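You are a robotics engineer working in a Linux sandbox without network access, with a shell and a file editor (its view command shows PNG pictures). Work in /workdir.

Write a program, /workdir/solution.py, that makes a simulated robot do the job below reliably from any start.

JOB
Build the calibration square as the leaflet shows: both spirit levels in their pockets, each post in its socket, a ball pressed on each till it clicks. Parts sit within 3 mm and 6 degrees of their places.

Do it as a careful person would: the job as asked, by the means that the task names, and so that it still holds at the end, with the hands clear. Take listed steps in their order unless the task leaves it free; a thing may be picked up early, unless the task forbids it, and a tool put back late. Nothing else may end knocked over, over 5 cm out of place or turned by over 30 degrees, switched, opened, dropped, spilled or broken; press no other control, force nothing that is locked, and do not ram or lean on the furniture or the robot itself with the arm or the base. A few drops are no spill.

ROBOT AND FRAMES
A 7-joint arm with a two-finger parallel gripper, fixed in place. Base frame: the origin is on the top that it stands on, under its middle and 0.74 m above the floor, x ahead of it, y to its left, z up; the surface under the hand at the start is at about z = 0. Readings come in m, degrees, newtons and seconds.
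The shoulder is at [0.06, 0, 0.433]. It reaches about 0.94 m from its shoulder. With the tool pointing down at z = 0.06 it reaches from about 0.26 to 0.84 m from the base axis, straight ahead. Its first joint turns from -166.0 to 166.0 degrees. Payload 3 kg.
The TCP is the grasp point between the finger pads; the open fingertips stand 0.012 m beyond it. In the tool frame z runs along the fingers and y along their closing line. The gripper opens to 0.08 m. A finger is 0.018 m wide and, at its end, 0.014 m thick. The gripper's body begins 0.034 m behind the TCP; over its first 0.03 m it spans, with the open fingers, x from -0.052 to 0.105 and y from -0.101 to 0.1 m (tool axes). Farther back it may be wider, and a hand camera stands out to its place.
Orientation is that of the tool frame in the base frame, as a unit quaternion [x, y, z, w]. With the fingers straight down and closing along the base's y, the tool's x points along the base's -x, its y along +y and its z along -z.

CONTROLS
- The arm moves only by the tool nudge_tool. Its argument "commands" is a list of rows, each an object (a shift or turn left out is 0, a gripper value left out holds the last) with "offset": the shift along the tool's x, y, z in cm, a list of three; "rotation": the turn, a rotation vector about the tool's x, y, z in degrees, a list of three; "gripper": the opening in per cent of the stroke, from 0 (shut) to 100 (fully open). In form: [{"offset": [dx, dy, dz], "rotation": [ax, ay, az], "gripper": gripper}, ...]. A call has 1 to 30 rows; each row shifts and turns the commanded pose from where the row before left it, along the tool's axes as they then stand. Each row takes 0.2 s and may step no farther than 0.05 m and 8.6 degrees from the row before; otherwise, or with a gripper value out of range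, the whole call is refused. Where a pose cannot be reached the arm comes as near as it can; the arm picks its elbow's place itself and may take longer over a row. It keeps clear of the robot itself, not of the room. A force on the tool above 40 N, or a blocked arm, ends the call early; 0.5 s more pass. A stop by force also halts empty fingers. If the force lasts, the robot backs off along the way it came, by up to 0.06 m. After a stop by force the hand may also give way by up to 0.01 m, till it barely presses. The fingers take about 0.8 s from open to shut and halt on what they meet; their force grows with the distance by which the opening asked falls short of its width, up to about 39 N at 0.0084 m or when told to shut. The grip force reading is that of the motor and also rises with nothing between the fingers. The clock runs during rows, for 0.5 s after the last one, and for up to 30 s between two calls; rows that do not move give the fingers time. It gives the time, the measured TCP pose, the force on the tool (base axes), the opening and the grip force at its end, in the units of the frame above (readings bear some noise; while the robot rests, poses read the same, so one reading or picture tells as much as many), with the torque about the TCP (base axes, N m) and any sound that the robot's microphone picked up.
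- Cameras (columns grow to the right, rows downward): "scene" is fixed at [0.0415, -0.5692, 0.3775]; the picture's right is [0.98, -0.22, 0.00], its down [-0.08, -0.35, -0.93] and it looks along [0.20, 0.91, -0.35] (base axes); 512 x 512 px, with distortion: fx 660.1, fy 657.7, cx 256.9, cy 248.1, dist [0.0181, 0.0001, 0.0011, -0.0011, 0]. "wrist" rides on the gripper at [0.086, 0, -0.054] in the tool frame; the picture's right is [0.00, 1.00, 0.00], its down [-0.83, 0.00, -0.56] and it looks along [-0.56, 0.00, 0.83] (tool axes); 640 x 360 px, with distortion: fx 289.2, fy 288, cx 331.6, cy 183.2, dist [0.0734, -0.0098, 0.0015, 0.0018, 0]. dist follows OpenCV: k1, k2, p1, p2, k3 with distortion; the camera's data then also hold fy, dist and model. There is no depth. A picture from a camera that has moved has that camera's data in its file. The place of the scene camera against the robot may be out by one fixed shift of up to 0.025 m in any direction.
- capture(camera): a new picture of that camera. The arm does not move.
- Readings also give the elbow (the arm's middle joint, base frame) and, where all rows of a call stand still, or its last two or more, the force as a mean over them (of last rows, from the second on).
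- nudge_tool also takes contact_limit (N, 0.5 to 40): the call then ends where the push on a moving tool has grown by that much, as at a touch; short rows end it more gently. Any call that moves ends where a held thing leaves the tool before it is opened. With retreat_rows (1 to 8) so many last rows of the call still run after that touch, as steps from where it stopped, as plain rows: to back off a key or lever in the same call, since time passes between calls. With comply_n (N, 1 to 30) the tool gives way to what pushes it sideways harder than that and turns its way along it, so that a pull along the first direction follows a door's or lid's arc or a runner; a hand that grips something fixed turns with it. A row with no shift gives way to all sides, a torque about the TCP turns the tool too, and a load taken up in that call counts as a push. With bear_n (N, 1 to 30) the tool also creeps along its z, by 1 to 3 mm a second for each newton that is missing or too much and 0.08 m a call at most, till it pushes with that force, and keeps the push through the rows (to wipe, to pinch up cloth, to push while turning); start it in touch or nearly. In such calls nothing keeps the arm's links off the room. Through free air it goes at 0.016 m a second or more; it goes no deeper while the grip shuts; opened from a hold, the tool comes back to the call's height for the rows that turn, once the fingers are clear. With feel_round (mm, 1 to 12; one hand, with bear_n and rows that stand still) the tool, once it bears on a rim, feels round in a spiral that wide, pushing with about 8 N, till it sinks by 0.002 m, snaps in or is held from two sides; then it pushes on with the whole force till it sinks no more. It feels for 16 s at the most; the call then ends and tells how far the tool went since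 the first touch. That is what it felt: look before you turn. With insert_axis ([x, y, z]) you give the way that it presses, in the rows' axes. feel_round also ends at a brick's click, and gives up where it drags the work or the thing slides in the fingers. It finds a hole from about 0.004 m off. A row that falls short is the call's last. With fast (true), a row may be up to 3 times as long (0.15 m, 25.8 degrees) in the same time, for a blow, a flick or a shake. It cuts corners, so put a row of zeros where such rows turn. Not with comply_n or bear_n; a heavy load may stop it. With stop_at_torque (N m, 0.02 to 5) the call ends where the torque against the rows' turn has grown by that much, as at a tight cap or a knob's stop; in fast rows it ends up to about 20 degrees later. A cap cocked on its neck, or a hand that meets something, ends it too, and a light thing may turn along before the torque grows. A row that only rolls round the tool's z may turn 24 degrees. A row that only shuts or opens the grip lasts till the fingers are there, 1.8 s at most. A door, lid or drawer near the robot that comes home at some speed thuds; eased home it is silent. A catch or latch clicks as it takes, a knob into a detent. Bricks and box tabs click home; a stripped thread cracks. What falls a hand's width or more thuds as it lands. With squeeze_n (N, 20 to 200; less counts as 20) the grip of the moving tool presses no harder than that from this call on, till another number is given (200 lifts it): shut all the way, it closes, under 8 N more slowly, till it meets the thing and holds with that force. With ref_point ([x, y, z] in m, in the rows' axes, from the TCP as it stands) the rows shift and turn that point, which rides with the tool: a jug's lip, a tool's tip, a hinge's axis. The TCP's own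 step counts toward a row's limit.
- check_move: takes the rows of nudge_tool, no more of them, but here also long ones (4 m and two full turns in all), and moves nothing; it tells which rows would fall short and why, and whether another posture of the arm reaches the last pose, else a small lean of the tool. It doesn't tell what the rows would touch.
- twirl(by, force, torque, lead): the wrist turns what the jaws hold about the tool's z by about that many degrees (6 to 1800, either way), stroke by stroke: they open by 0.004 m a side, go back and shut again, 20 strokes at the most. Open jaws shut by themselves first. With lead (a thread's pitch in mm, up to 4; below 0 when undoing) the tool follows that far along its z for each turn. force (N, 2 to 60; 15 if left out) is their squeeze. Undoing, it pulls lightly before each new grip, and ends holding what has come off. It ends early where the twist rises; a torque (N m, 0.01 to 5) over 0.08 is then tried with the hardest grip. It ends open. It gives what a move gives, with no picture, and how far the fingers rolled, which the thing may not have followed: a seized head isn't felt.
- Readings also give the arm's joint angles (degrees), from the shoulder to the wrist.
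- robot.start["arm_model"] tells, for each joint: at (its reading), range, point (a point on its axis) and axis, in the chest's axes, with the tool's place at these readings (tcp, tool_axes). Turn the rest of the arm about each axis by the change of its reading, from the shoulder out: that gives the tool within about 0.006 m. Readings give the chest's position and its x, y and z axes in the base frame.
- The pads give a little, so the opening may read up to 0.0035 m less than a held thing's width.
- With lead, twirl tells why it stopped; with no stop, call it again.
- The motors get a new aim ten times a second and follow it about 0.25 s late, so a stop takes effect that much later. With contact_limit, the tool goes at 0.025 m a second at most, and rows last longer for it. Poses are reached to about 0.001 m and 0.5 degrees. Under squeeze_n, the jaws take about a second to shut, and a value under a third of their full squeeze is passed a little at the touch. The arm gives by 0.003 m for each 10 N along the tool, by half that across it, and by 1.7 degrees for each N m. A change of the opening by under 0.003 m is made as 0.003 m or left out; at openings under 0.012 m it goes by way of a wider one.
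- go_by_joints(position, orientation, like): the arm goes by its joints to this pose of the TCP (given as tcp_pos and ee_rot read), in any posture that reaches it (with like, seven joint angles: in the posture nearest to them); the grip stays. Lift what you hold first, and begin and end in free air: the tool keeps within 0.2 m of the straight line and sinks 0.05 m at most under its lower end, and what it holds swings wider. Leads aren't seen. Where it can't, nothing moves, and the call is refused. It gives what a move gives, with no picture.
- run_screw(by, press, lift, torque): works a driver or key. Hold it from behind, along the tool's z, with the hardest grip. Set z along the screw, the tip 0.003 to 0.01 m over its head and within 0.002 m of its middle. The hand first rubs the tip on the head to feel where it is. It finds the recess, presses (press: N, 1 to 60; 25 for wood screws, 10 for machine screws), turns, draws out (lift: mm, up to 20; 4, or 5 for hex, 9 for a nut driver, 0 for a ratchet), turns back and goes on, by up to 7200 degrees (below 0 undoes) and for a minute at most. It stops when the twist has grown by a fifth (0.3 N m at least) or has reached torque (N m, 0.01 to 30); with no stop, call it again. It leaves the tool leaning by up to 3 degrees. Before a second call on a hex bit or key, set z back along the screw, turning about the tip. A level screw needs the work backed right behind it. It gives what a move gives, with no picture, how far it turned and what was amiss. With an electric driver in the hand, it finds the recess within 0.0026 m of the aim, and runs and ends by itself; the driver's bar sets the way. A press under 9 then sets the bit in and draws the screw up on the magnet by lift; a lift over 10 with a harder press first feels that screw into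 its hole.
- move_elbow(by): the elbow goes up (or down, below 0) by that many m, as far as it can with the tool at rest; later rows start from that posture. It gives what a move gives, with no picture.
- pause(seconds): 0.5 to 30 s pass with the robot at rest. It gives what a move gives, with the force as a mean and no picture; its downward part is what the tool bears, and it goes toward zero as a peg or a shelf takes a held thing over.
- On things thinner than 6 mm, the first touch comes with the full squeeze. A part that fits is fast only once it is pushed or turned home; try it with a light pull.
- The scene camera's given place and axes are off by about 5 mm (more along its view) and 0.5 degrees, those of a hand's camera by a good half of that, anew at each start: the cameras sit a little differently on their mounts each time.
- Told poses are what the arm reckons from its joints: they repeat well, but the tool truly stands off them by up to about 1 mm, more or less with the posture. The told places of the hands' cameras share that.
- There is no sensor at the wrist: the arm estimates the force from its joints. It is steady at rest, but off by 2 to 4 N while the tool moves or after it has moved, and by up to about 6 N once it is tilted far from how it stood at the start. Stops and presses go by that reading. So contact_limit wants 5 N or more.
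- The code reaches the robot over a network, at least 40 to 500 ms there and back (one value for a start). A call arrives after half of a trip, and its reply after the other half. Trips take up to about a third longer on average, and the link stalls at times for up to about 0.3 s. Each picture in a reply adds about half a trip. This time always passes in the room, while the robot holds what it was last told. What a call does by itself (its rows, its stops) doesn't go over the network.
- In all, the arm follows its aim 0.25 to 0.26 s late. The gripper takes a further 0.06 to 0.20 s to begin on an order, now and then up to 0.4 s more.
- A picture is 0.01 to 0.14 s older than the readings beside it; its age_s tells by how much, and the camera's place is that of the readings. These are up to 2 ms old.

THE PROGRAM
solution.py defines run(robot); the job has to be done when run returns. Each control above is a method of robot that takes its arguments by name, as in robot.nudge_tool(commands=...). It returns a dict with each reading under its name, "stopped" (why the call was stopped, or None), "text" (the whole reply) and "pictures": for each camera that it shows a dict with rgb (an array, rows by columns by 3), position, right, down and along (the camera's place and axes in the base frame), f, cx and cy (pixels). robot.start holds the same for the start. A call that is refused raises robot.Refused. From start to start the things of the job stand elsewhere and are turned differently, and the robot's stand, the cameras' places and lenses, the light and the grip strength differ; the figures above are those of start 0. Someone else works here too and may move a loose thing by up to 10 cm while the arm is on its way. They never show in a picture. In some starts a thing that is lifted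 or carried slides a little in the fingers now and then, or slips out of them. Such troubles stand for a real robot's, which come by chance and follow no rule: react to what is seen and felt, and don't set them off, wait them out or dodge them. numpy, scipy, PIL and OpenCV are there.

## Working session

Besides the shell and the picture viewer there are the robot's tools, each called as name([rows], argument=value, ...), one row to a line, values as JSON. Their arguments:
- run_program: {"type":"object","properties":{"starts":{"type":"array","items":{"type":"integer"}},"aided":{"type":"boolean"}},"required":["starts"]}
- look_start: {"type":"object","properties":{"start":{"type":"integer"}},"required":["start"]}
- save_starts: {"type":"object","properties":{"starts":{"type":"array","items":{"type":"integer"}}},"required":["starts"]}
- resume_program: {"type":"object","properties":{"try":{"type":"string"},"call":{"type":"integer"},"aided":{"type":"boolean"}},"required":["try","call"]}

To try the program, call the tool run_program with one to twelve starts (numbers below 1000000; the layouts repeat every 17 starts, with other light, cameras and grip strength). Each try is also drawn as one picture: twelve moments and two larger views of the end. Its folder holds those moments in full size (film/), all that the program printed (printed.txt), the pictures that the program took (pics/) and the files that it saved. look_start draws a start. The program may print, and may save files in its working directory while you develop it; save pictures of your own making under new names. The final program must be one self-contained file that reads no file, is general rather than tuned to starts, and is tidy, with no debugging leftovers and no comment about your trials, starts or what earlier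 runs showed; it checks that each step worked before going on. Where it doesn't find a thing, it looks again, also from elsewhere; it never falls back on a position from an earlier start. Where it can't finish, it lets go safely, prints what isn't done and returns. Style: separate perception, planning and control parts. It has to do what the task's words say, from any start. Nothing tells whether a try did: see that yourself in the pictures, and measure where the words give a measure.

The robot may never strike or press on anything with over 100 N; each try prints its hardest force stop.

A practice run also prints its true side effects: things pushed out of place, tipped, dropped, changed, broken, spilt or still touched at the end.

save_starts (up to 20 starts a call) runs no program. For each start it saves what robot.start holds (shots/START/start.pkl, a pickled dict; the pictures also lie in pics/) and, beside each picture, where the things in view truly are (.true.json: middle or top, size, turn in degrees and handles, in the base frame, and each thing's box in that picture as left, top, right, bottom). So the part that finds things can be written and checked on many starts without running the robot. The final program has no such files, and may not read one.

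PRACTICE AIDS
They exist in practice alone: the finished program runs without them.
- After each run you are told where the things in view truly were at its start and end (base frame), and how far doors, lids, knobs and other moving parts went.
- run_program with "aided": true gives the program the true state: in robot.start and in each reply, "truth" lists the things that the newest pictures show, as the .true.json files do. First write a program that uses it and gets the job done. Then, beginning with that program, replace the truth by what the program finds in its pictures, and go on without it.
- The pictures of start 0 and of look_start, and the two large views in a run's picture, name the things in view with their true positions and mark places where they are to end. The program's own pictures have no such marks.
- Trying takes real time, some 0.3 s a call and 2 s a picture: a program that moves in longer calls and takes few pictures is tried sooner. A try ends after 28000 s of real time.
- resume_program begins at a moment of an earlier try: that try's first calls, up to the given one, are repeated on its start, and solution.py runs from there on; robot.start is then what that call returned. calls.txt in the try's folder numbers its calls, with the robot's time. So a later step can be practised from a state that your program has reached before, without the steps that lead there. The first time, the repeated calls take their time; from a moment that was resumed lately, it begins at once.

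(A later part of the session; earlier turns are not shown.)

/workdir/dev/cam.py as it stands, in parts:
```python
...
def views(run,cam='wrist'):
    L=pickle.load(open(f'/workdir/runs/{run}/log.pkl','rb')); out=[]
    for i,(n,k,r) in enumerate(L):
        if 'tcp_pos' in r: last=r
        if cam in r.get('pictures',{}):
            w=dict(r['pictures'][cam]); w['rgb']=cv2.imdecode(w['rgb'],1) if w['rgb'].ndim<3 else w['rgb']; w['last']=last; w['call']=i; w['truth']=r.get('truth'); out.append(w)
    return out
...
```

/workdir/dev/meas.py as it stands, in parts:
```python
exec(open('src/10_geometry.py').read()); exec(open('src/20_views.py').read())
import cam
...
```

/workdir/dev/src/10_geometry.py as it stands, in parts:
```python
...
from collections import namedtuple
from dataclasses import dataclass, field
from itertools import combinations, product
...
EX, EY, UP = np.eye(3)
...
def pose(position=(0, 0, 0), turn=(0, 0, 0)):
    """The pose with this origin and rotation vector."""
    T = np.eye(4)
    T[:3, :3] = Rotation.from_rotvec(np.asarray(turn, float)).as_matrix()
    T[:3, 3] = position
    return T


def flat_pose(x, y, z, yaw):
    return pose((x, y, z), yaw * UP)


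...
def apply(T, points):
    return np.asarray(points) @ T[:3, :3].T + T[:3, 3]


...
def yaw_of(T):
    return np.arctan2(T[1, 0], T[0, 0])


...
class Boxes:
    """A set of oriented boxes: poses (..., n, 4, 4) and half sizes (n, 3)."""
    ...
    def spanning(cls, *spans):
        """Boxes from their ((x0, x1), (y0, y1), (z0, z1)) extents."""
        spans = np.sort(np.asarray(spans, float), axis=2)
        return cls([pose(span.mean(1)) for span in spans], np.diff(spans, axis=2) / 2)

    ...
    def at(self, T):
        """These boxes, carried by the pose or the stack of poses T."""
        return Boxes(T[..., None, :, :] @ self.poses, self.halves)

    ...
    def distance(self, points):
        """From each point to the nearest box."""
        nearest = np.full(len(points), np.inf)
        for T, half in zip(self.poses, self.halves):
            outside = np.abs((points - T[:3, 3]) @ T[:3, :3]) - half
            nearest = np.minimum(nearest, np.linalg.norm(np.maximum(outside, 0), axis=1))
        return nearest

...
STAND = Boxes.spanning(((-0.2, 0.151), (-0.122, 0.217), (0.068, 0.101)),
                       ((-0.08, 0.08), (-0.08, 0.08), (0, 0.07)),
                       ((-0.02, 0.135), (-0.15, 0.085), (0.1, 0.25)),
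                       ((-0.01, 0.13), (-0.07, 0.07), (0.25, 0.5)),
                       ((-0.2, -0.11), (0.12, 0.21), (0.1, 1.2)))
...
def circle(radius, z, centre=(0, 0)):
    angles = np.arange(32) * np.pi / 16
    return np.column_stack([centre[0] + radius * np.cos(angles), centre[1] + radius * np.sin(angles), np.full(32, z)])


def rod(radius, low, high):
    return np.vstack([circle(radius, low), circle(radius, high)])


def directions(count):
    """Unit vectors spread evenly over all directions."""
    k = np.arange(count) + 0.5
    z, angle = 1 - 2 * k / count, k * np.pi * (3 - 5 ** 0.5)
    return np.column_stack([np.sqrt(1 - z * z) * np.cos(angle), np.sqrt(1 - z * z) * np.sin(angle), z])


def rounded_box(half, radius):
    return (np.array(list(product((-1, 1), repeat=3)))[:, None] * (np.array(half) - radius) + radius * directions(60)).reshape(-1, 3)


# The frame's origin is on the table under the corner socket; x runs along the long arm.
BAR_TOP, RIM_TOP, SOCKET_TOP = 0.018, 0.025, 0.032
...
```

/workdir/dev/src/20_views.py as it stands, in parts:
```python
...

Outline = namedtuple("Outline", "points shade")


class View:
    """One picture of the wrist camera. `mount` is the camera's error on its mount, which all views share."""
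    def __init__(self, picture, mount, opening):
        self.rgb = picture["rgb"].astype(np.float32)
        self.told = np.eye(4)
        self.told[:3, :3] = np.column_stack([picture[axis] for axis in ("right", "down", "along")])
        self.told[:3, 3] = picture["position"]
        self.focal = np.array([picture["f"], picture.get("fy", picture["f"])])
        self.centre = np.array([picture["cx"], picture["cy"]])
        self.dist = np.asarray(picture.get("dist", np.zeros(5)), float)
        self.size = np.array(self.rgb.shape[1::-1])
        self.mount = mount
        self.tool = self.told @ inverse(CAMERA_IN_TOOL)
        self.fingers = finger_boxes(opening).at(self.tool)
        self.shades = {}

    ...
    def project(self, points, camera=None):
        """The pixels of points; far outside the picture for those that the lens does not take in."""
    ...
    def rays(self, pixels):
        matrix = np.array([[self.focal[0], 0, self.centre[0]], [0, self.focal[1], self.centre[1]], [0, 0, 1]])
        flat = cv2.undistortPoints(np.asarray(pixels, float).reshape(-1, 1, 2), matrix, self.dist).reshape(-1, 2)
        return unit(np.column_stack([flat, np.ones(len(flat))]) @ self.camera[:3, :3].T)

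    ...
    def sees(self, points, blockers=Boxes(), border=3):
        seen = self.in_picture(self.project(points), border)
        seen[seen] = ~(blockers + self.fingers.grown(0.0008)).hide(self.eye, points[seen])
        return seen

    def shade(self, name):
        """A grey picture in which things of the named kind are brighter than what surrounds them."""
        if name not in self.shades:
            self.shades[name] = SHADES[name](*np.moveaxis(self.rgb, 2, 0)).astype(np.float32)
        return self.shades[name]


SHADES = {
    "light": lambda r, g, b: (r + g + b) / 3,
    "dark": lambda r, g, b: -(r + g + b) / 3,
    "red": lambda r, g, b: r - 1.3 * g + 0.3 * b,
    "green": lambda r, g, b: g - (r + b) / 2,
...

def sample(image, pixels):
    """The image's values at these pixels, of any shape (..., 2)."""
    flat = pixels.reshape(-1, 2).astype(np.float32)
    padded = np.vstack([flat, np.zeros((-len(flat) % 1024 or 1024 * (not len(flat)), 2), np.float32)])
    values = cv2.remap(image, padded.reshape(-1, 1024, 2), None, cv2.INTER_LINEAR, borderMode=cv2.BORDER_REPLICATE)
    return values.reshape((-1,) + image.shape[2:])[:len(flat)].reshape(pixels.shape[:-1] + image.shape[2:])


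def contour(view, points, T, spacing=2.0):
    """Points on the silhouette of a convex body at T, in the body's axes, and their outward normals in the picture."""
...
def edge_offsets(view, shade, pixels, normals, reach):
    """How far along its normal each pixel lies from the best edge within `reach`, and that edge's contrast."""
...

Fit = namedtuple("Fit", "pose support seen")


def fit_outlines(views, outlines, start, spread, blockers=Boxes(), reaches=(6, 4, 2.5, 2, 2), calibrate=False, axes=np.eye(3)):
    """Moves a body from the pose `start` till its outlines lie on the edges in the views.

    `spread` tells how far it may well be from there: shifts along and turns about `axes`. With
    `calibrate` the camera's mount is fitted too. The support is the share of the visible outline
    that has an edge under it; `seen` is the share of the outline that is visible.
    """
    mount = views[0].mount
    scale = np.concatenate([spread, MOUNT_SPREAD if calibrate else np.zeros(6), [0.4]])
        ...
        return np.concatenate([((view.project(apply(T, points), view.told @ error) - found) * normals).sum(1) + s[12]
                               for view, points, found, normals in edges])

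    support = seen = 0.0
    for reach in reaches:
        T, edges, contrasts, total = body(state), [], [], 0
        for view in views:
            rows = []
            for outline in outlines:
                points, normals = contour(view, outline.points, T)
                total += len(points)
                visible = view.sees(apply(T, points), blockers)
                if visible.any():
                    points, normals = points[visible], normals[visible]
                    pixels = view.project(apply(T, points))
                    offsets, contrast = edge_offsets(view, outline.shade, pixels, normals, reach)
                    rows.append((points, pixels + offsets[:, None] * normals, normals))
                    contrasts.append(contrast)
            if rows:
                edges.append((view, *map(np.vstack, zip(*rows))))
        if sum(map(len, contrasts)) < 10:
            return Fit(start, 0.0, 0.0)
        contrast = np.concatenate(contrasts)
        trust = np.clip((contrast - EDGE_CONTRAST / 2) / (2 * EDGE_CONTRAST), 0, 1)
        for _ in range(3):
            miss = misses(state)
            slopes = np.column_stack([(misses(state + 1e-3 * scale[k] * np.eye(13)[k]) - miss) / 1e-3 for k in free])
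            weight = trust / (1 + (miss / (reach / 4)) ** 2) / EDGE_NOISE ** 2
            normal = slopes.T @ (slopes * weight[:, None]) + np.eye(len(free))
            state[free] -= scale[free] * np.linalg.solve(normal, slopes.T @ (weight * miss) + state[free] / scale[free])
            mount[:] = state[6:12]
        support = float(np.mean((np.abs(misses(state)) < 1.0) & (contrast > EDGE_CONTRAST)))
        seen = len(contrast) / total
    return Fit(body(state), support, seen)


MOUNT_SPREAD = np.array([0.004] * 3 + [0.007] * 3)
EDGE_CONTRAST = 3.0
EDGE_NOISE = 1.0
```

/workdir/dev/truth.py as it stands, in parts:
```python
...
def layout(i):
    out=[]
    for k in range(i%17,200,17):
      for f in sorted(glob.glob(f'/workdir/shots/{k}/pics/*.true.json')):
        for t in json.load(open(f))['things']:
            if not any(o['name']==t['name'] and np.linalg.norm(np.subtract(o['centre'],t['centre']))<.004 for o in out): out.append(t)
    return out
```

View /workdir/dev/a.png

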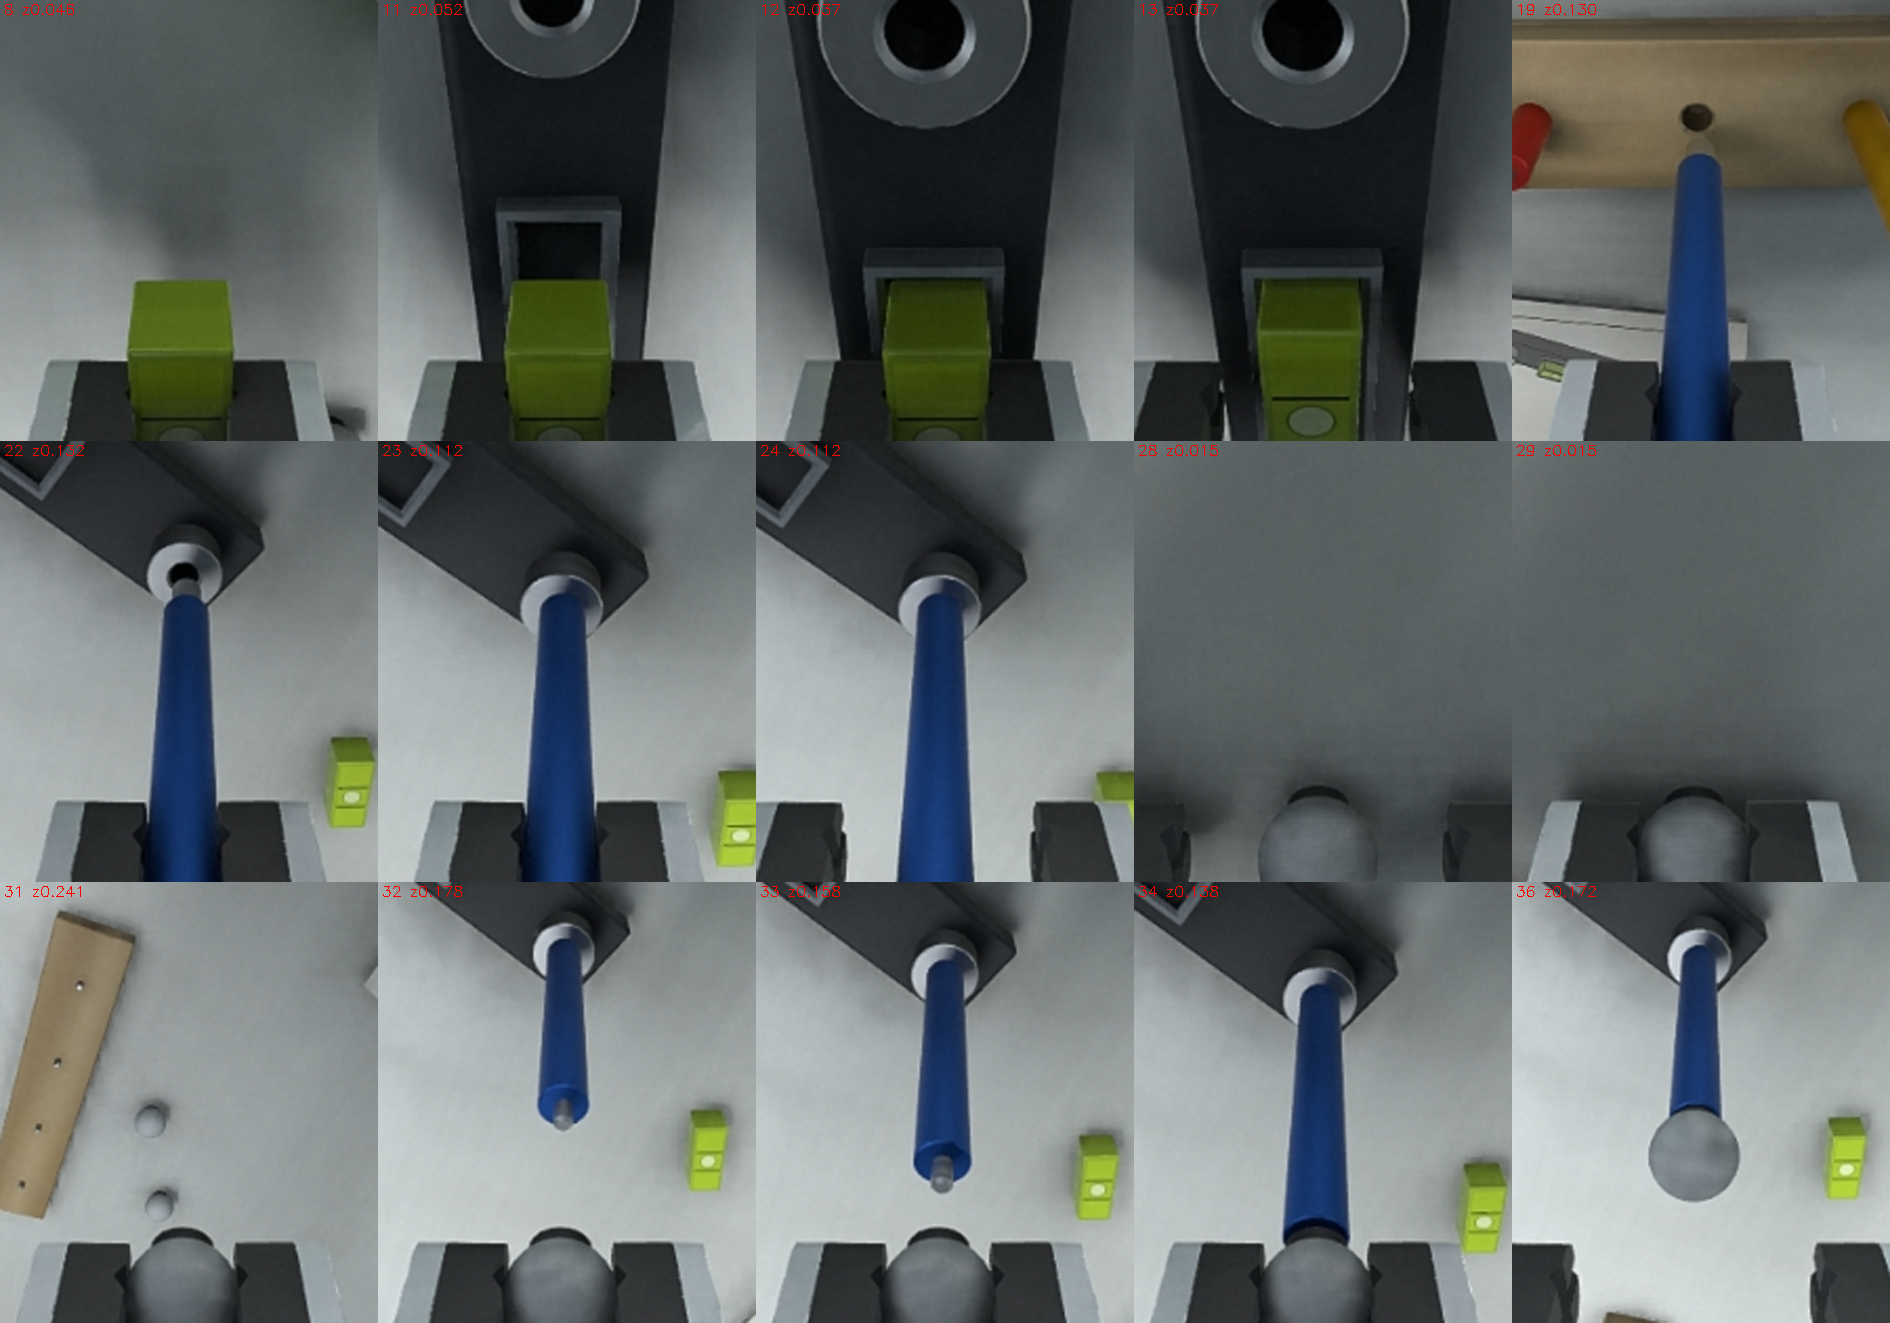

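```bash
cd /workdir/dev; python - <<'E'
import re
g=open('src/10_geometry.py').read()
g=g[:g.index("# The frame's origin is on the table under the corner socket")]
g+='''def cylinder_boxes(radius, low, high):
    return Boxes.spanning(((-radius, radius), (-radius, radius), (low, high)))


Outline = namedtuple("Outline", "points shade")


@dataclass(eq=False)
class Thing:
    """Something on the table: convex outlines, front ones first, to find it by, and boxes to keep clear of."""
    name: str
    kind: str
    colour: str
    outlines: list
    body: Boxes
    pose: np.ndarray = None
    seat: np.ndarray = None


# The frame's origin is on the table under the corner socket; x runs along the long arm.
BAR_TOP, RIM_TOP, SOCKET_TOP = 0.018, 0.025, 0.032
SOCKETS = {"red": (0, 0), "yellow": (0.095, 0), "blue": (0, 0.135), "green": (0.22, 0)}
POCKETS = (flat_pose(0.1577, 0, BAR_TOP, 0), flat_pose(0, 0.0677, BAR_TOP, np.pi / 2))
FRAME_BARS = Boxes.spanning(((-0.018, 0.238), (-0.018, 0.018), (0, BAR_TOP)), ((-0.018, 0.018), (-0.018, 0.153), (0, BAR_TOP)))
POCKET_RIM = Boxes.spanning(((-0.0235, 0.0235), (-0.011, 0.011), (0, RIM_TOP - BAR_TOP)))


def make_frame():
    outlines = [Outline(circle(radius, SOCKET_TOP, centre), shade)
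                for centre in SOCKETS.values() for radius, shade in ((0.0042, "dark"), (0.011, "light"))]
    outlines += [Outline(POCKET_RIM.at(pocket).corners()[0, 1::2], "light") for pocket in POCKETS]
    sockets = [cylinder_boxes(0.011, BAR_TOP, SOCKET_TOP).at(pose((x, y, 0))) for x, y in SOCKETS.values()]
    return Thing("frame", "frame", "dark", outlines, sum(sockets + [POCKET_RIM.at(pocket) for pocket in POCKETS], FRAME_BARS))


# A board's origin is on the table under its middle; it has four holes or pins in a row.
POST_BOARD_TOP, BALL_BOARD_TOP = 0.02, 0.012
BOARD_STATIONS = (-0.075, -0.025, 0.025, 0.075)


def make_board(name, half_width, top, pin_height):
    plank = Boxes.spanning(((-0.105, 0.105), (-half_width, half_width), (0, top)))
    pins = [cylinder_boxes(0.0022, top, top + pin_height).at(pose((x, 0, 0))) for x in BOARD_STATIONS if pin_height]
    return Thing(name, "board", "wood", [Outline(plank.corners()[0], "wood")], sum(pins, plank))


# The leaflet's origin is under the middle of its lower edge; it leans back toward y, where the wall is.
LEAFLET_SLOPE, LEAFLET_WIDTH, LEAFLET_LENGTH = np.radians(63), 0.42, 0.297
WALL = Boxes.spanning(((-0.8, 0.8), (0.27, 0.4), (-0.1, 1.2)))


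def make_leaflet():
    slope, half = pose(turn=LEAFLET_SLOPE * EX), LEAFLET_WIDTH / 2
    page = apply(slope, [(x, y, 0) for x in (-half, half) for y in (0, LEAFLET_LENGTH)])
    body = Boxes.spanning(((-half, half), (0, LEAFLET_LENGTH), (-0.01, 0))).at(slope) + Boxes.spanning(((-half, half), (0.1, 0.2), (0, 0.18)))
    return Thing("leaflet", "leaflet", "light", [Outline(page, "any")], body)


# A post's origin is on its lower shoulder, a level's and a ball's in the middle; z is up when they are seated.
POST_LENGTH = {"red": 0.03, "yellow": 0.07, "blue": 0.09, "green": 0.05}
POST_RADIUS, SPIGOT, PIN = 0.006, 0.013, 0.007
LEVEL_HALF = np.array([0.02, 0.0075, 0.0075])
BALL_RADIUS, BALL_HEIGHT, COLLAR_RADIUS = 0.0095, 0.0105, 0.0055


def make_post(colour):
    rods = ((POST_RADIUS, 0, POST_LENGTH[colour]), (0.0038, -SPIGOT, 0), (0.0022, POST_LENGTH[colour], POST_LENGTH[colour] + PIN))
    outlines = [Outline(rod(*size), shade) for size, shade in zip(rods, (colour, "any", "any"))]
    return Thing(f"{colour} post", "post", colour, outlines, sum((cylinder_boxes(*size) for size in rods), Boxes()))


def make_level():
    return Thing("spirit level", "level", "lime", [Outline(rounded_box(LEVEL_HALF, 0.001), "lime")], Boxes([pose()], [LEVEL_HALF]))


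def make_ball():
    outlines = [Outline(BALL_RADIUS * directions(900), "any"), Outline(rod(COLLAR_RADIUS, -BALL_HEIGHT, -0.0077), "dark")]
    return Thing("ball", "ball", "grey", outlines, cylinder_boxes(0.009, -0.0095, 0.0095))


class World:
    """What is known of the things on the table. A thing's pose is None while its place is not known."""

    def __init__(self):
        self.frame, self.leaflet = make_frame(), make_leaflet()
        self.post_board = make_board("post board", 0.025, POST_BOARD_TOP, 0)
        self.ball_board = make_board("ball board", 0.02, BALL_BOARD_TOP, 0.005)
        self.levels = [make_level() for _ in POCKETS]
        self.posts = {colour: make_post(colour) for colour in SOCKETS}
        self.balls = [make_ball() for _ in SOCKETS]
        self.parts = self.levels + list(self.posts.values()) + self.balls
        self.things = [self.frame, self.leaflet, self.post_board, self.ball_board] + self.parts

    def missing(self):
        return [thing for thing in self.things if thing.pose is None]

    def solids(self, *left_out):
        """The boxes of all things whose places are known, with the robot's stand and the wall."""
        boxes = STAND + WALL.at(self.leaflet.pose) if self.leaflet.pose is not None else STAND
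        return sum((thing.body.at(thing.pose) for thing in self.things if thing.pose is not None and thing not in left_out), boxes)

    def tall_solids(self):
        return self.solids(self.frame, self.post_board, self.ball_board, *self.parts)

    def floor_under(self, points):
        """The height of the table or of the board under each point."""
        floor, ground = np.zeros(len(points)), points * (1, 1, 0)
        for board, top in ((self.ball_board, BALL_BOARD_TOP), (self.post_board, POST_BOARD_TOP)):
            if board.pose is not None:
                floor[board.body.at(board.pose).distance(ground + 0.005 * UP) == 0] = top
        return floor
'''
g=g.replace("from dataclasses import dataclass, field","from dataclasses import dataclass")
open('src/10_geometry.py','w').write(g)

v=open('src/20_views.py').read()
v=v.replace('''Outline = namedtuple("Outline", "points shade")


class View''','''WHITE = 150.0
HUES = {"red": (4, 16), "yellow": (46, 10), "lime": (72, 14), "green": (132, 28), "blue": (219, 16), "wood": (32, 12)}
SHADES = {
    "light": lambda r, g, b: (r + g + b) / 3,
    "dark": lambda r, g, b: -(r + g + b) / 3,
    "red": lambda r, g, b: r - 1.3 * g + 0.3 * b,
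    "green": lambda r, g, b: g - (r + b) / 2,
    "blue": lambda r, g, b: b - (r + g) / 2,
    "yellow": lambda r, g, b: np.maximum((r + g) / 2 - 1.5 * b, 0),
    "lime": lambda r, g, b: g - b,
    "wood": lambda r, g, b: r - b,
}
MOUNT_SPREAD = np.array([0.004] * 3 + [0.007] * 3)
EDGE_CONTRAST = 3.5

Fit = namedtuple("Fit", "pose support seen")


class View''')
v=v.replace('''        self.rgb = picture["rgb"].astype(np.float32)
''','''        rgb = picture["rgb"].astype(np.float32)
        brightness = rgb.sum(2)
        self.rgb = rgb * (WHITE / np.maximum(np.median(rgb[brightness >= np.median(brightness)], axis=0), 1))
''')
a=v.index('\n\nSHADES = {\n    "light"',v.index('def shade')); b=v.index('\n\ndef sample')
v=v[:a]+'''
    def mask(self, colour):
        """1 where the picture has the named colour, else 0."""
        if ("mask", colour) not in self.shades:
            hue, saturation, value = cv2.split(cv2.cvtColor(cv2.GaussianBlur(self.rgb, (0, 0), 0.7), cv2.COLOR_RGB2HSV))
            middle, width = HUES[colour]
            low, high = (0.2, 0.58) if colour == "wood" else (0.56 if colour == "yellow" else 0.43, 1)
            match = (np.abs((hue - middle + 180) % 360 - 180) < width) & (saturation > low) & (saturation <= high)
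            self.shades["mask", colour] = (match & (value > 0.13 * WHITE)).astype(np.float32)
        return self.shades["mask", colour]
'''+v[b:]
v=v.replace('''Fit = namedtuple("Fit", "pose support seen")


def fit_outlines''','''def visible_contours(view, outlines, T, blockers):
    """For each outline of a body at T: its shade, how many contour points it has, and those that show, with normals."""
    covered = []
    for outline in outlines:
        points, normals = contour(view, outline.points, T)
        pixels = view.project(apply(T, points))
        own = np.ones(len(points), bool)
        for corners, outward in covered:
            own &= ((pixels[:, None] - corners) * outward).sum(2).max(1) > 1.0
        if len(points):
            covered.append((pixels, normals))
        shown = own & view.sees(apply(T, points), blockers)
        yield outline.shade, own.sum(), points[shown], normals[shown]


def fit_outlines''')
v=v.replace('''            for outline in outlines:
                points, normals = contour(view, outline.points, T)
                total += len(points)
                visible = view.sees(apply(T, points), blockers)
                if visible.any():
                    points, normals = points[visible], normals[visible]
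                    pixels = view.project(apply(T, points))
                    offsets, contrast = edge_offsets(view, outline.shade, pixels, normals, reach)
''','''            for shade, count, points, normals in visible_contours(view, outlines, T, blockers):
                total += count
                if len(points):
                    pixels = view.project(apply(T, points))
                    offsets, contrast = edge_offsets(view, shade, pixels, normals, reach)
''')
v=v.replace(" / EDGE_NOISE ** 2","")
v=v[:v.index("\n\nMOUNT_SPREAD = ",v.index("def fit_outlines"))]+"\n\n"
open('src/20_views.py','w').write(v)
E
cat > src/30_finding.py <<'E'
# ----- Finding the large things -----

def ground_grid(centre, reach, cell, z):
    steps = np.arange(-round(reach / cell), round(reach / cell) + 1) * cell
    return np.stack(np.broadcast_arrays(centre[0] + steps[:, None], centre[1] + steps, z), axis=-1)


def sharpness(eye, points):
    """How finely a camera at `eye` sees the table at these points: 1 from 0.3 m straight above."""
    way = eye - points
    return 0.09 * way[..., 2] / np.linalg.norm(way, axis=-1) ** 3


def mosaic(views, picture_of, grid, blockers, treat=lambda flat: flat):
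    """The views' pictures laid out on a level grid and averaged, and how well each cell was seen."""
    total, weights = 0.0, 1e-6
    for view in views:
        coarse = grid[::4, ::4]
        seen = view.sees(coarse.reshape(-1, 3), blockers).reshape(coarse.shape[:2])
        weight = (cv2.erode(seen.astype(np.uint8), np.ones((2, 2))) * sharpness(view.eye, coarse)).astype(np.float32)
        weight = np.kron(weight, np.ones((4, 4), np.float32))[:len(grid), :len(grid)]
        total = total + weight * treat(sample(picture_of(view), view.project(grid)))
        weights = weights + weight
    return total / weights, weights


def best_placement(evidence, weights, grid, footprint):
    """The flat pose at which a footprint holds the most evidence and the band round it the least, and that lead."""
    evidence = np.where(weights > 0.02, evidence, 0.3).astype(np.float32)
    cell = grid[1, 0, 0] - grid[0, 0, 0]
    patch = ground_grid((0, 0), np.linalg.norm(footprint.corners(), axis=2).max() + 0.02, cell, 0.005)
    best = (None, 0.0)
    for yaw in np.radians(np.arange(0, 360, 4)):
        gap = footprint.at(flat_pose(0, 0, 0, yaw)).distance(patch.reshape(-1, 3)).reshape(patch.shape[:2])
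        inside, band = gap == 0, (gap > 0.005) & (gap < 0.018)
        lead = cv2.filter2D(evidence, -1, (inside / inside.sum() - band / band.sum()).astype(np.float32))
        if lead.max() > best[1]:
            best = (flat_pose(*grid.reshape(-1, 3)[lead.argmax(), :2], 0, yaw), lead.max())
    return best


def find_frame(world, views):
    """Finds the dark L, and with its sockets the camera's true place on its mount."""
    grid, blockers = ground_grid((0.3, 0), 0.8, 0.004, BAR_TOP), world.tall_solids()
    darkness, weights = mosaic(views, lambda view: np.clip(np.log(0.9 * WHITE / (view.shade("light") + 1)), 0, 1), grid, blockers)
    guess, lead = best_placement(darkness, weights, grid, FRAME_BARS)
    if lead < 0.3:
        return
    mount = views[0].mount.copy()
    bars = [Outline(corners, "dark") for corners in FRAME_BARS.corners()]
    rough = fit_outlines(views, bars, guess, [0.01, 0.01, 0, 0, 0, 0.05], blockers, (8, 6, 4), calibrate=True)
    fit = fit_outlines(views, world.frame.outlines, rough.pose, [0.005, 0.005, 0.0005, 0, 0, 0.03], blockers, (4, 3, 2, 2), calibrate=True)
    if fit.support > 0.55:
        world.frame.pose = fit.pose
    else:
        views[0].mount[:] = mount


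def find_boards(world, views):
    """Finds the two wooden boards and tells them apart by their sizes."""
    grid, blockers = ground_grid(world.frame.pose[:3, 3], 0.8, 0.004, 0.014), world.solids(world.post_board, world.ball_board)
    wood, weights = mosaic(views, lambda view: view.mask("wood"), grid, world.tall_solids())
    boards, footprint = (world.post_board, world.ball_board), Boxes([pose()], [(0.105, 0.023, 0.01)])
    for board in boards:
        board.pose = None
    for _ in boards:
        guess, lead = best_placement(wood, weights, grid, footprint)
        if lead < 0.45:
            return
        wood[footprint.at(guess).distance(grid.reshape(-1, 3)).reshape(wood.shape) < 0.015] = 0
        fits = {board: fit_outlines(views, board.outlines, guess, [0.01, 0.01, 0, 0, 0, 0.05], blockers, (8, 6, 4, 3, 2))
                for board in boards if board.pose is None}
        board = max(fits, key=lambda option: fits[option].support)
        if fits[board].support > 0.4:
            board.pose = fits[board].pose


def meeting_points(eye_a, rays_a, eye_b, rays_b):
    """Where pairs of rays come nearest to each other, and by how much they miss; without end if nearly parallel."""
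    cosine, apart = (rays_a * rays_b).sum(-1), eye_b - eye_a
    along_a, along_b, sine2 = rays_a @ apart, rays_b @ apart, np.maximum(1 - cosine ** 2, 1e-9)
    near_a = eye_a + rays_a * ((along_a - cosine * along_b) / sine2)[..., None]
    near_b = eye_b + rays_b * ((cosine * along_a - along_b) / sine2)[..., None]
    return (near_a + near_b) / 2, np.where(sine2 > 0.12 ** 2, np.linalg.norm(near_a - near_b, axis=-1), np.inf)


def raised_features(views):
    """The places of features that two views share and that stand well above the table: mostly the leaflet's print."""
    sift, features, found = cv2.SIFT_create(1200), [], [np.zeros((0, 3))]
    for view in views:
        keys, descriptors = sift.detectAndCompute(np.clip(view.shade("light"), 0, 255).astype(np.uint8), None)
        if len(keys) > 2:
            features.append((view.eye, view.rays([key.pt for key in keys]), descriptors))
    for (eye_a, rays_a, marks_a), (eye_b, rays_b, marks_b) in combinations(features, 2):
        pairs = np.array([(best.queryIdx, best.trainIdx) for best, second in cv2.BFMatcher().knnMatch(marks_a, marks_b, 2)
                          if best.distance < 0.8 * second.distance], int).reshape(-1, 2)
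        points, miss = meeting_points(eye_a, rays_a[pairs[:, 0]], eye_b, rays_b[pairs[:, 1]])
        found.append(points[(miss < 0.002) & (points[:, 2] > 0.04) & (points[:, 2] < 0.27)])
    return np.vstack(found)


def find_leaflet(world, views):
    """Finds the sloping plane of the print, then slides the page along it till its edges fit."""
    points, frame = raised_features(views), world.frame.pose[:3, 3]
    points = points[(STAND.distance(points) > 0.02) & (np.linalg.norm(points - frame, axis=1) < 0.8)]
    best = (np.zeros(len(points), bool), 0.0, 0.0)
    for yaw in np.radians(np.arange(0, 360, 1.0)):
        foot = points @ flat_pose(0, 0, 0, yaw)[:3, 1] - points[:, 2] / np.tan(LEAFLET_SLOPE)
        together = np.abs(foot - foot[::max(1, len(foot) // 80), None]) < 0.005
        if together.size and together.sum(1).max() > best[0].sum():
            on_page = together[together.sum(1).argmax()]
            best = (on_page, yaw, foot[on_page].mean())
    on_page, yaw, foot = best
    if on_page.sum() < 25:
        return
    plane = flat_pose(0, 0, 0, yaw) @ pose((0, foot, 0))
    low, high = np.percentile(points[on_page] @ plane[:3, 0], (3, 97))
    room = max(0.0, (LEAFLET_WIDTH - (high - low)) / 2)
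    fits = [fit_outlines(views, world.leaflet.outlines, plane @ pose(((low + high) / 2 + along, 0, 0)),
                         [0.008, 0.004, 0, 0, 0, 0.03], STAND, (7, 4, 2), axes=plane[:3, :3])
            for along in np.arange(-room, room + 0.006, 0.012)]
    fit = max(fits, key=lambda option: option.support)
    if fit.support > 0.5:
        world.leaflet.pose = fit.pose


E
cat > lib.py <<'E'
import sys,os,time,pickle,glob
os.chdir('/workdir/dev'); sys.path.insert(0,'/workdir/dev')
for f in sorted(glob.glob('src/*.py')): exec(compile(open(f).read(),f,'exec'))
import cam, truth
def load(run):
    m=np.zeros(6); return [View(v,m,v['last']['grip_width']) for v in cam.views(run)],m
def draw(v,items,s=2,blockers=Boxes()):
    im=cv2.resize(np.clip(v.rgb*1.25,0,255).astype(np.uint8),None,fx=s,fy=s,interpolation=cv2.INTER_CUBIC)
    for outs,T in items:
        if T is None: continue
        for sh,n,p,nn in visible_contours(v,outs,T,blockers):
            for u in v.project(apply(T,p)): cv2.circle(im,tuple(np.round((u+.5)*s-.5).astype(int)),0 if s<3 else 1,(255,0,255),-1)
    return im
def sheet(ims,cols,name='a.png'):
    h=max(i.shape[0] for i in ims);w=max(i.shape[1] for i in ims)
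    ims=[cv2.copyMakeBorder(i,0,h-i.shape[0],0,w-i.shape[1],0) for i in ims]
    while len(ims)%cols: ims.append(ims[0]*0)
    cv2.imwrite('/workdir/dev/'+name,np.vstack([np.hstack(ims[i:i+cols]) for i in range(0,len(ims),cols)])[...,::-1])
E
cat > t1.py <<'E'
from lib import *
for s in (1,5,8,9):
    V,m=load(f'007_start{s}'); W=World(); L={t['name']:t for t in truth.layout(s)}
    for sel in (V[:5],V):
        t=time.time(); find_frame(W,sel); t1=time.time(); find_leaflet(W,sel); t2=time.time(); find_boards(W,sel); t3=time.time()
        print(s,len(sel),'t %.1f %.1f %.1f'%(t1-t,t2-t1,t3-t2),'mount',m[:3]*1000,np.degrees(m[3:]))
        for th,n,c in ((W.frame,'calibration frame',(.11,.0675,0)),(W.leaflet,'leaflet',(0,.0965,0)),(W.post_board,'post board',(0,0,0)),(W.ball_board,'ball board',(0,0,0))):
            print('   ',n,None if th.pose is None else (apply(th.pose,c).round(4),np.degrees(yaw_of(th.pose)).round(1)),L.get(n) and (L[n]['centre'],L[n]['yaw']))
E
python t1.py
```

```text
1 5 t 0.9 0.8 1.6 mount [2.6343 0.2676 6.489 ] [-0.0975 -0.4463 -0.3356]
    calibration frame (array([0.4148, 0.1072, 0.0001]), np.float64(-103.5)) ([0.414, 0.106, 0.016], -104.0)
    leaflet (array([0.4122, 0.5418, 0.    ]), np.float64(3.0)) ([0.413, 0.532, 0.133], 3.0)
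    post board (array([0.2892, 0.3316, 0.    ]), np.float64(2.0)) ([0.289, 0.332, 0.01], 2.0)
    ball board (array([0.6808, 0.3147, 0.    ]), np.float64(2.2)) None
1 9 t 1.2 1.1 1.8 mount [ 4.1094 -1.1921  6.959 ] [-0.2021 -0.6599 -0.1611]
    calibration frame (array([ 0.4134,  0.1067, -0.0008]), np.float64(-103.7)) ([0.414, 0.106, 0.016], -104.0)
    leaflet (array([0.4122, 0.5418, 0.    ]), np.float64(3.0)) ([0.413, 0.532, 0.133], 3.0)
    post board (array([0.2885, 0.3325, 0.    ]), np.float64(1.8)) ([0.289, 0.332, 0.01], 2.0)
    ball board (array([0.6795, 0.3135, 0.    ]), np.float64(1.9)) None
5 5 t 0.9 0.3 1.6 mount [ 2.8947 -0.4273  3.8419] [-0.1575  0.0881  0.2187]
    calibration frame (array([ 0.5316, -0.1804, -0.    ]), np.float64(97.7)) ([0.532, -0.18, 0.016], 98.0)
    leaflet (array([ 0.5185, -0.4906,  0.    ]), np.float64(178.5)) ([0.52, -0.486, 0.133], 179.0)
    post board (array([ 0.799 , -0.1775,  0.    ]), np.float64(24.6)) None
    ball board (array([ 0.2808, -0.3248,  0.    ]), np.float64(5.0)) ([0.283, -0.324, 0.009], -175.0)
5 9 t 1.1 0.6 1.8 mount [2.512  0.0872 5.1801] [-0.0074  0.1791  0.1203]
    calibration frame (array([ 0.5315, -0.1803, -0.0009]), np.float64(97.8)) ([0.532, -0.18, 0.016], 98.0)
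    leaflet (array([ 0.5193, -0.489 ,  0.    ]), np.float64(178.6)) ([0.52, -0.486, 0.133], 179.0)
    post board (array([ 0.7977, -0.1769,  0.    ]), np.float64(24.7)) None
    ball board (array([ 0.2826, -0.3245,  0.    ]), np.float64(5.3)) ([0.283, -0.324, 0.009], -175.0)
8 5 t 1.0 0.5 1.6 mount [-1.5021  4.3337  3.8785] [-0.0857  0.3587 -0.1025]
    calibration frame (array([ 0.4736, -0.2012, -0.    ]), np.float64(101.0)) ([0.473, -0.202, 0.016], 101.0)
    leaflet (array([0.4533, 0.1573, 0.    ]), np.float64(-3.0)) ([0.453, 0.154, 0.133], -3.0)
    post board (array([ 0.2218, -0.201 ,  0.    ]), np.float64(158.3)) ([0.223, -0.2, 0.01], -22.0)
    ball board (array([ 0.7622, -0.0997,  0.    ]), np.float64(0.1)) ([0.76, -0.1, 0.009], 0.0)
8 11 t 1.3 0.9 1.8 mount [-1.3149  4.2681  5.7774] [ 0.0316  0.3161 -0.1001]
    calibration frame (array([ 0.4736, -0.201 , -0.0011]), np.float64(101.0)) ([0.473, -0.202, 0.016], 101.0)
    leaflet (array([0.4536, 0.1567, 0.    ]), np.float64(-2.9)) ([0.453, 0.154, 0.133], -3.0)
    post board (array([ 0.2234, -0.1998,  0.    ]), np.float64(158.3)) ([0.223, -0.2, 0.01], -22.0)
    ball board (array([ 0.7608, -0.0995,  0.    ]), np.float64(-0.0)) ([0.76, -0.1, 0.009], 0.0)
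9 5 t 0.9 0.1 1.6 mount [-0.0772  0.2416  1.443 ] [ 0.0038 -0.0325 -0.0101]
    calibration frame (array([0.4793, 0.2692, 0.    ]), np.float64(115.4)) ([0.479, 0.268, 0.016], 115.0)
    leaflet None None
    post board (array([0.6687, 0.4235, 0.    ]), np.float64(12.8)) ([0.666, 0.422, 0.01], -167.0)
    ball board (array([ 0.385 , -0.0431,  0.    ]), np.float64(45.1)) None
9 7 t 1.0 0.2 1.7 mount [0.492  0.6548 1.0921] [ 0.0614 -0.09    0.0034]
    calibration frame (array([ 0.4797,  0.269 , -0.0003]), np.float64(115.3)) ([0.479, 0.268, 0.016], 115.0)
    leaflet None None
    post board (array([0.6686, 0.4233, 0.    ]), np.float64(12.7)) ([0.666, 0.422, 0.01], -167.0)
    ball board (array([ 0.3841, -0.0429,  0.    ]), np.float64(45.2)) None
```

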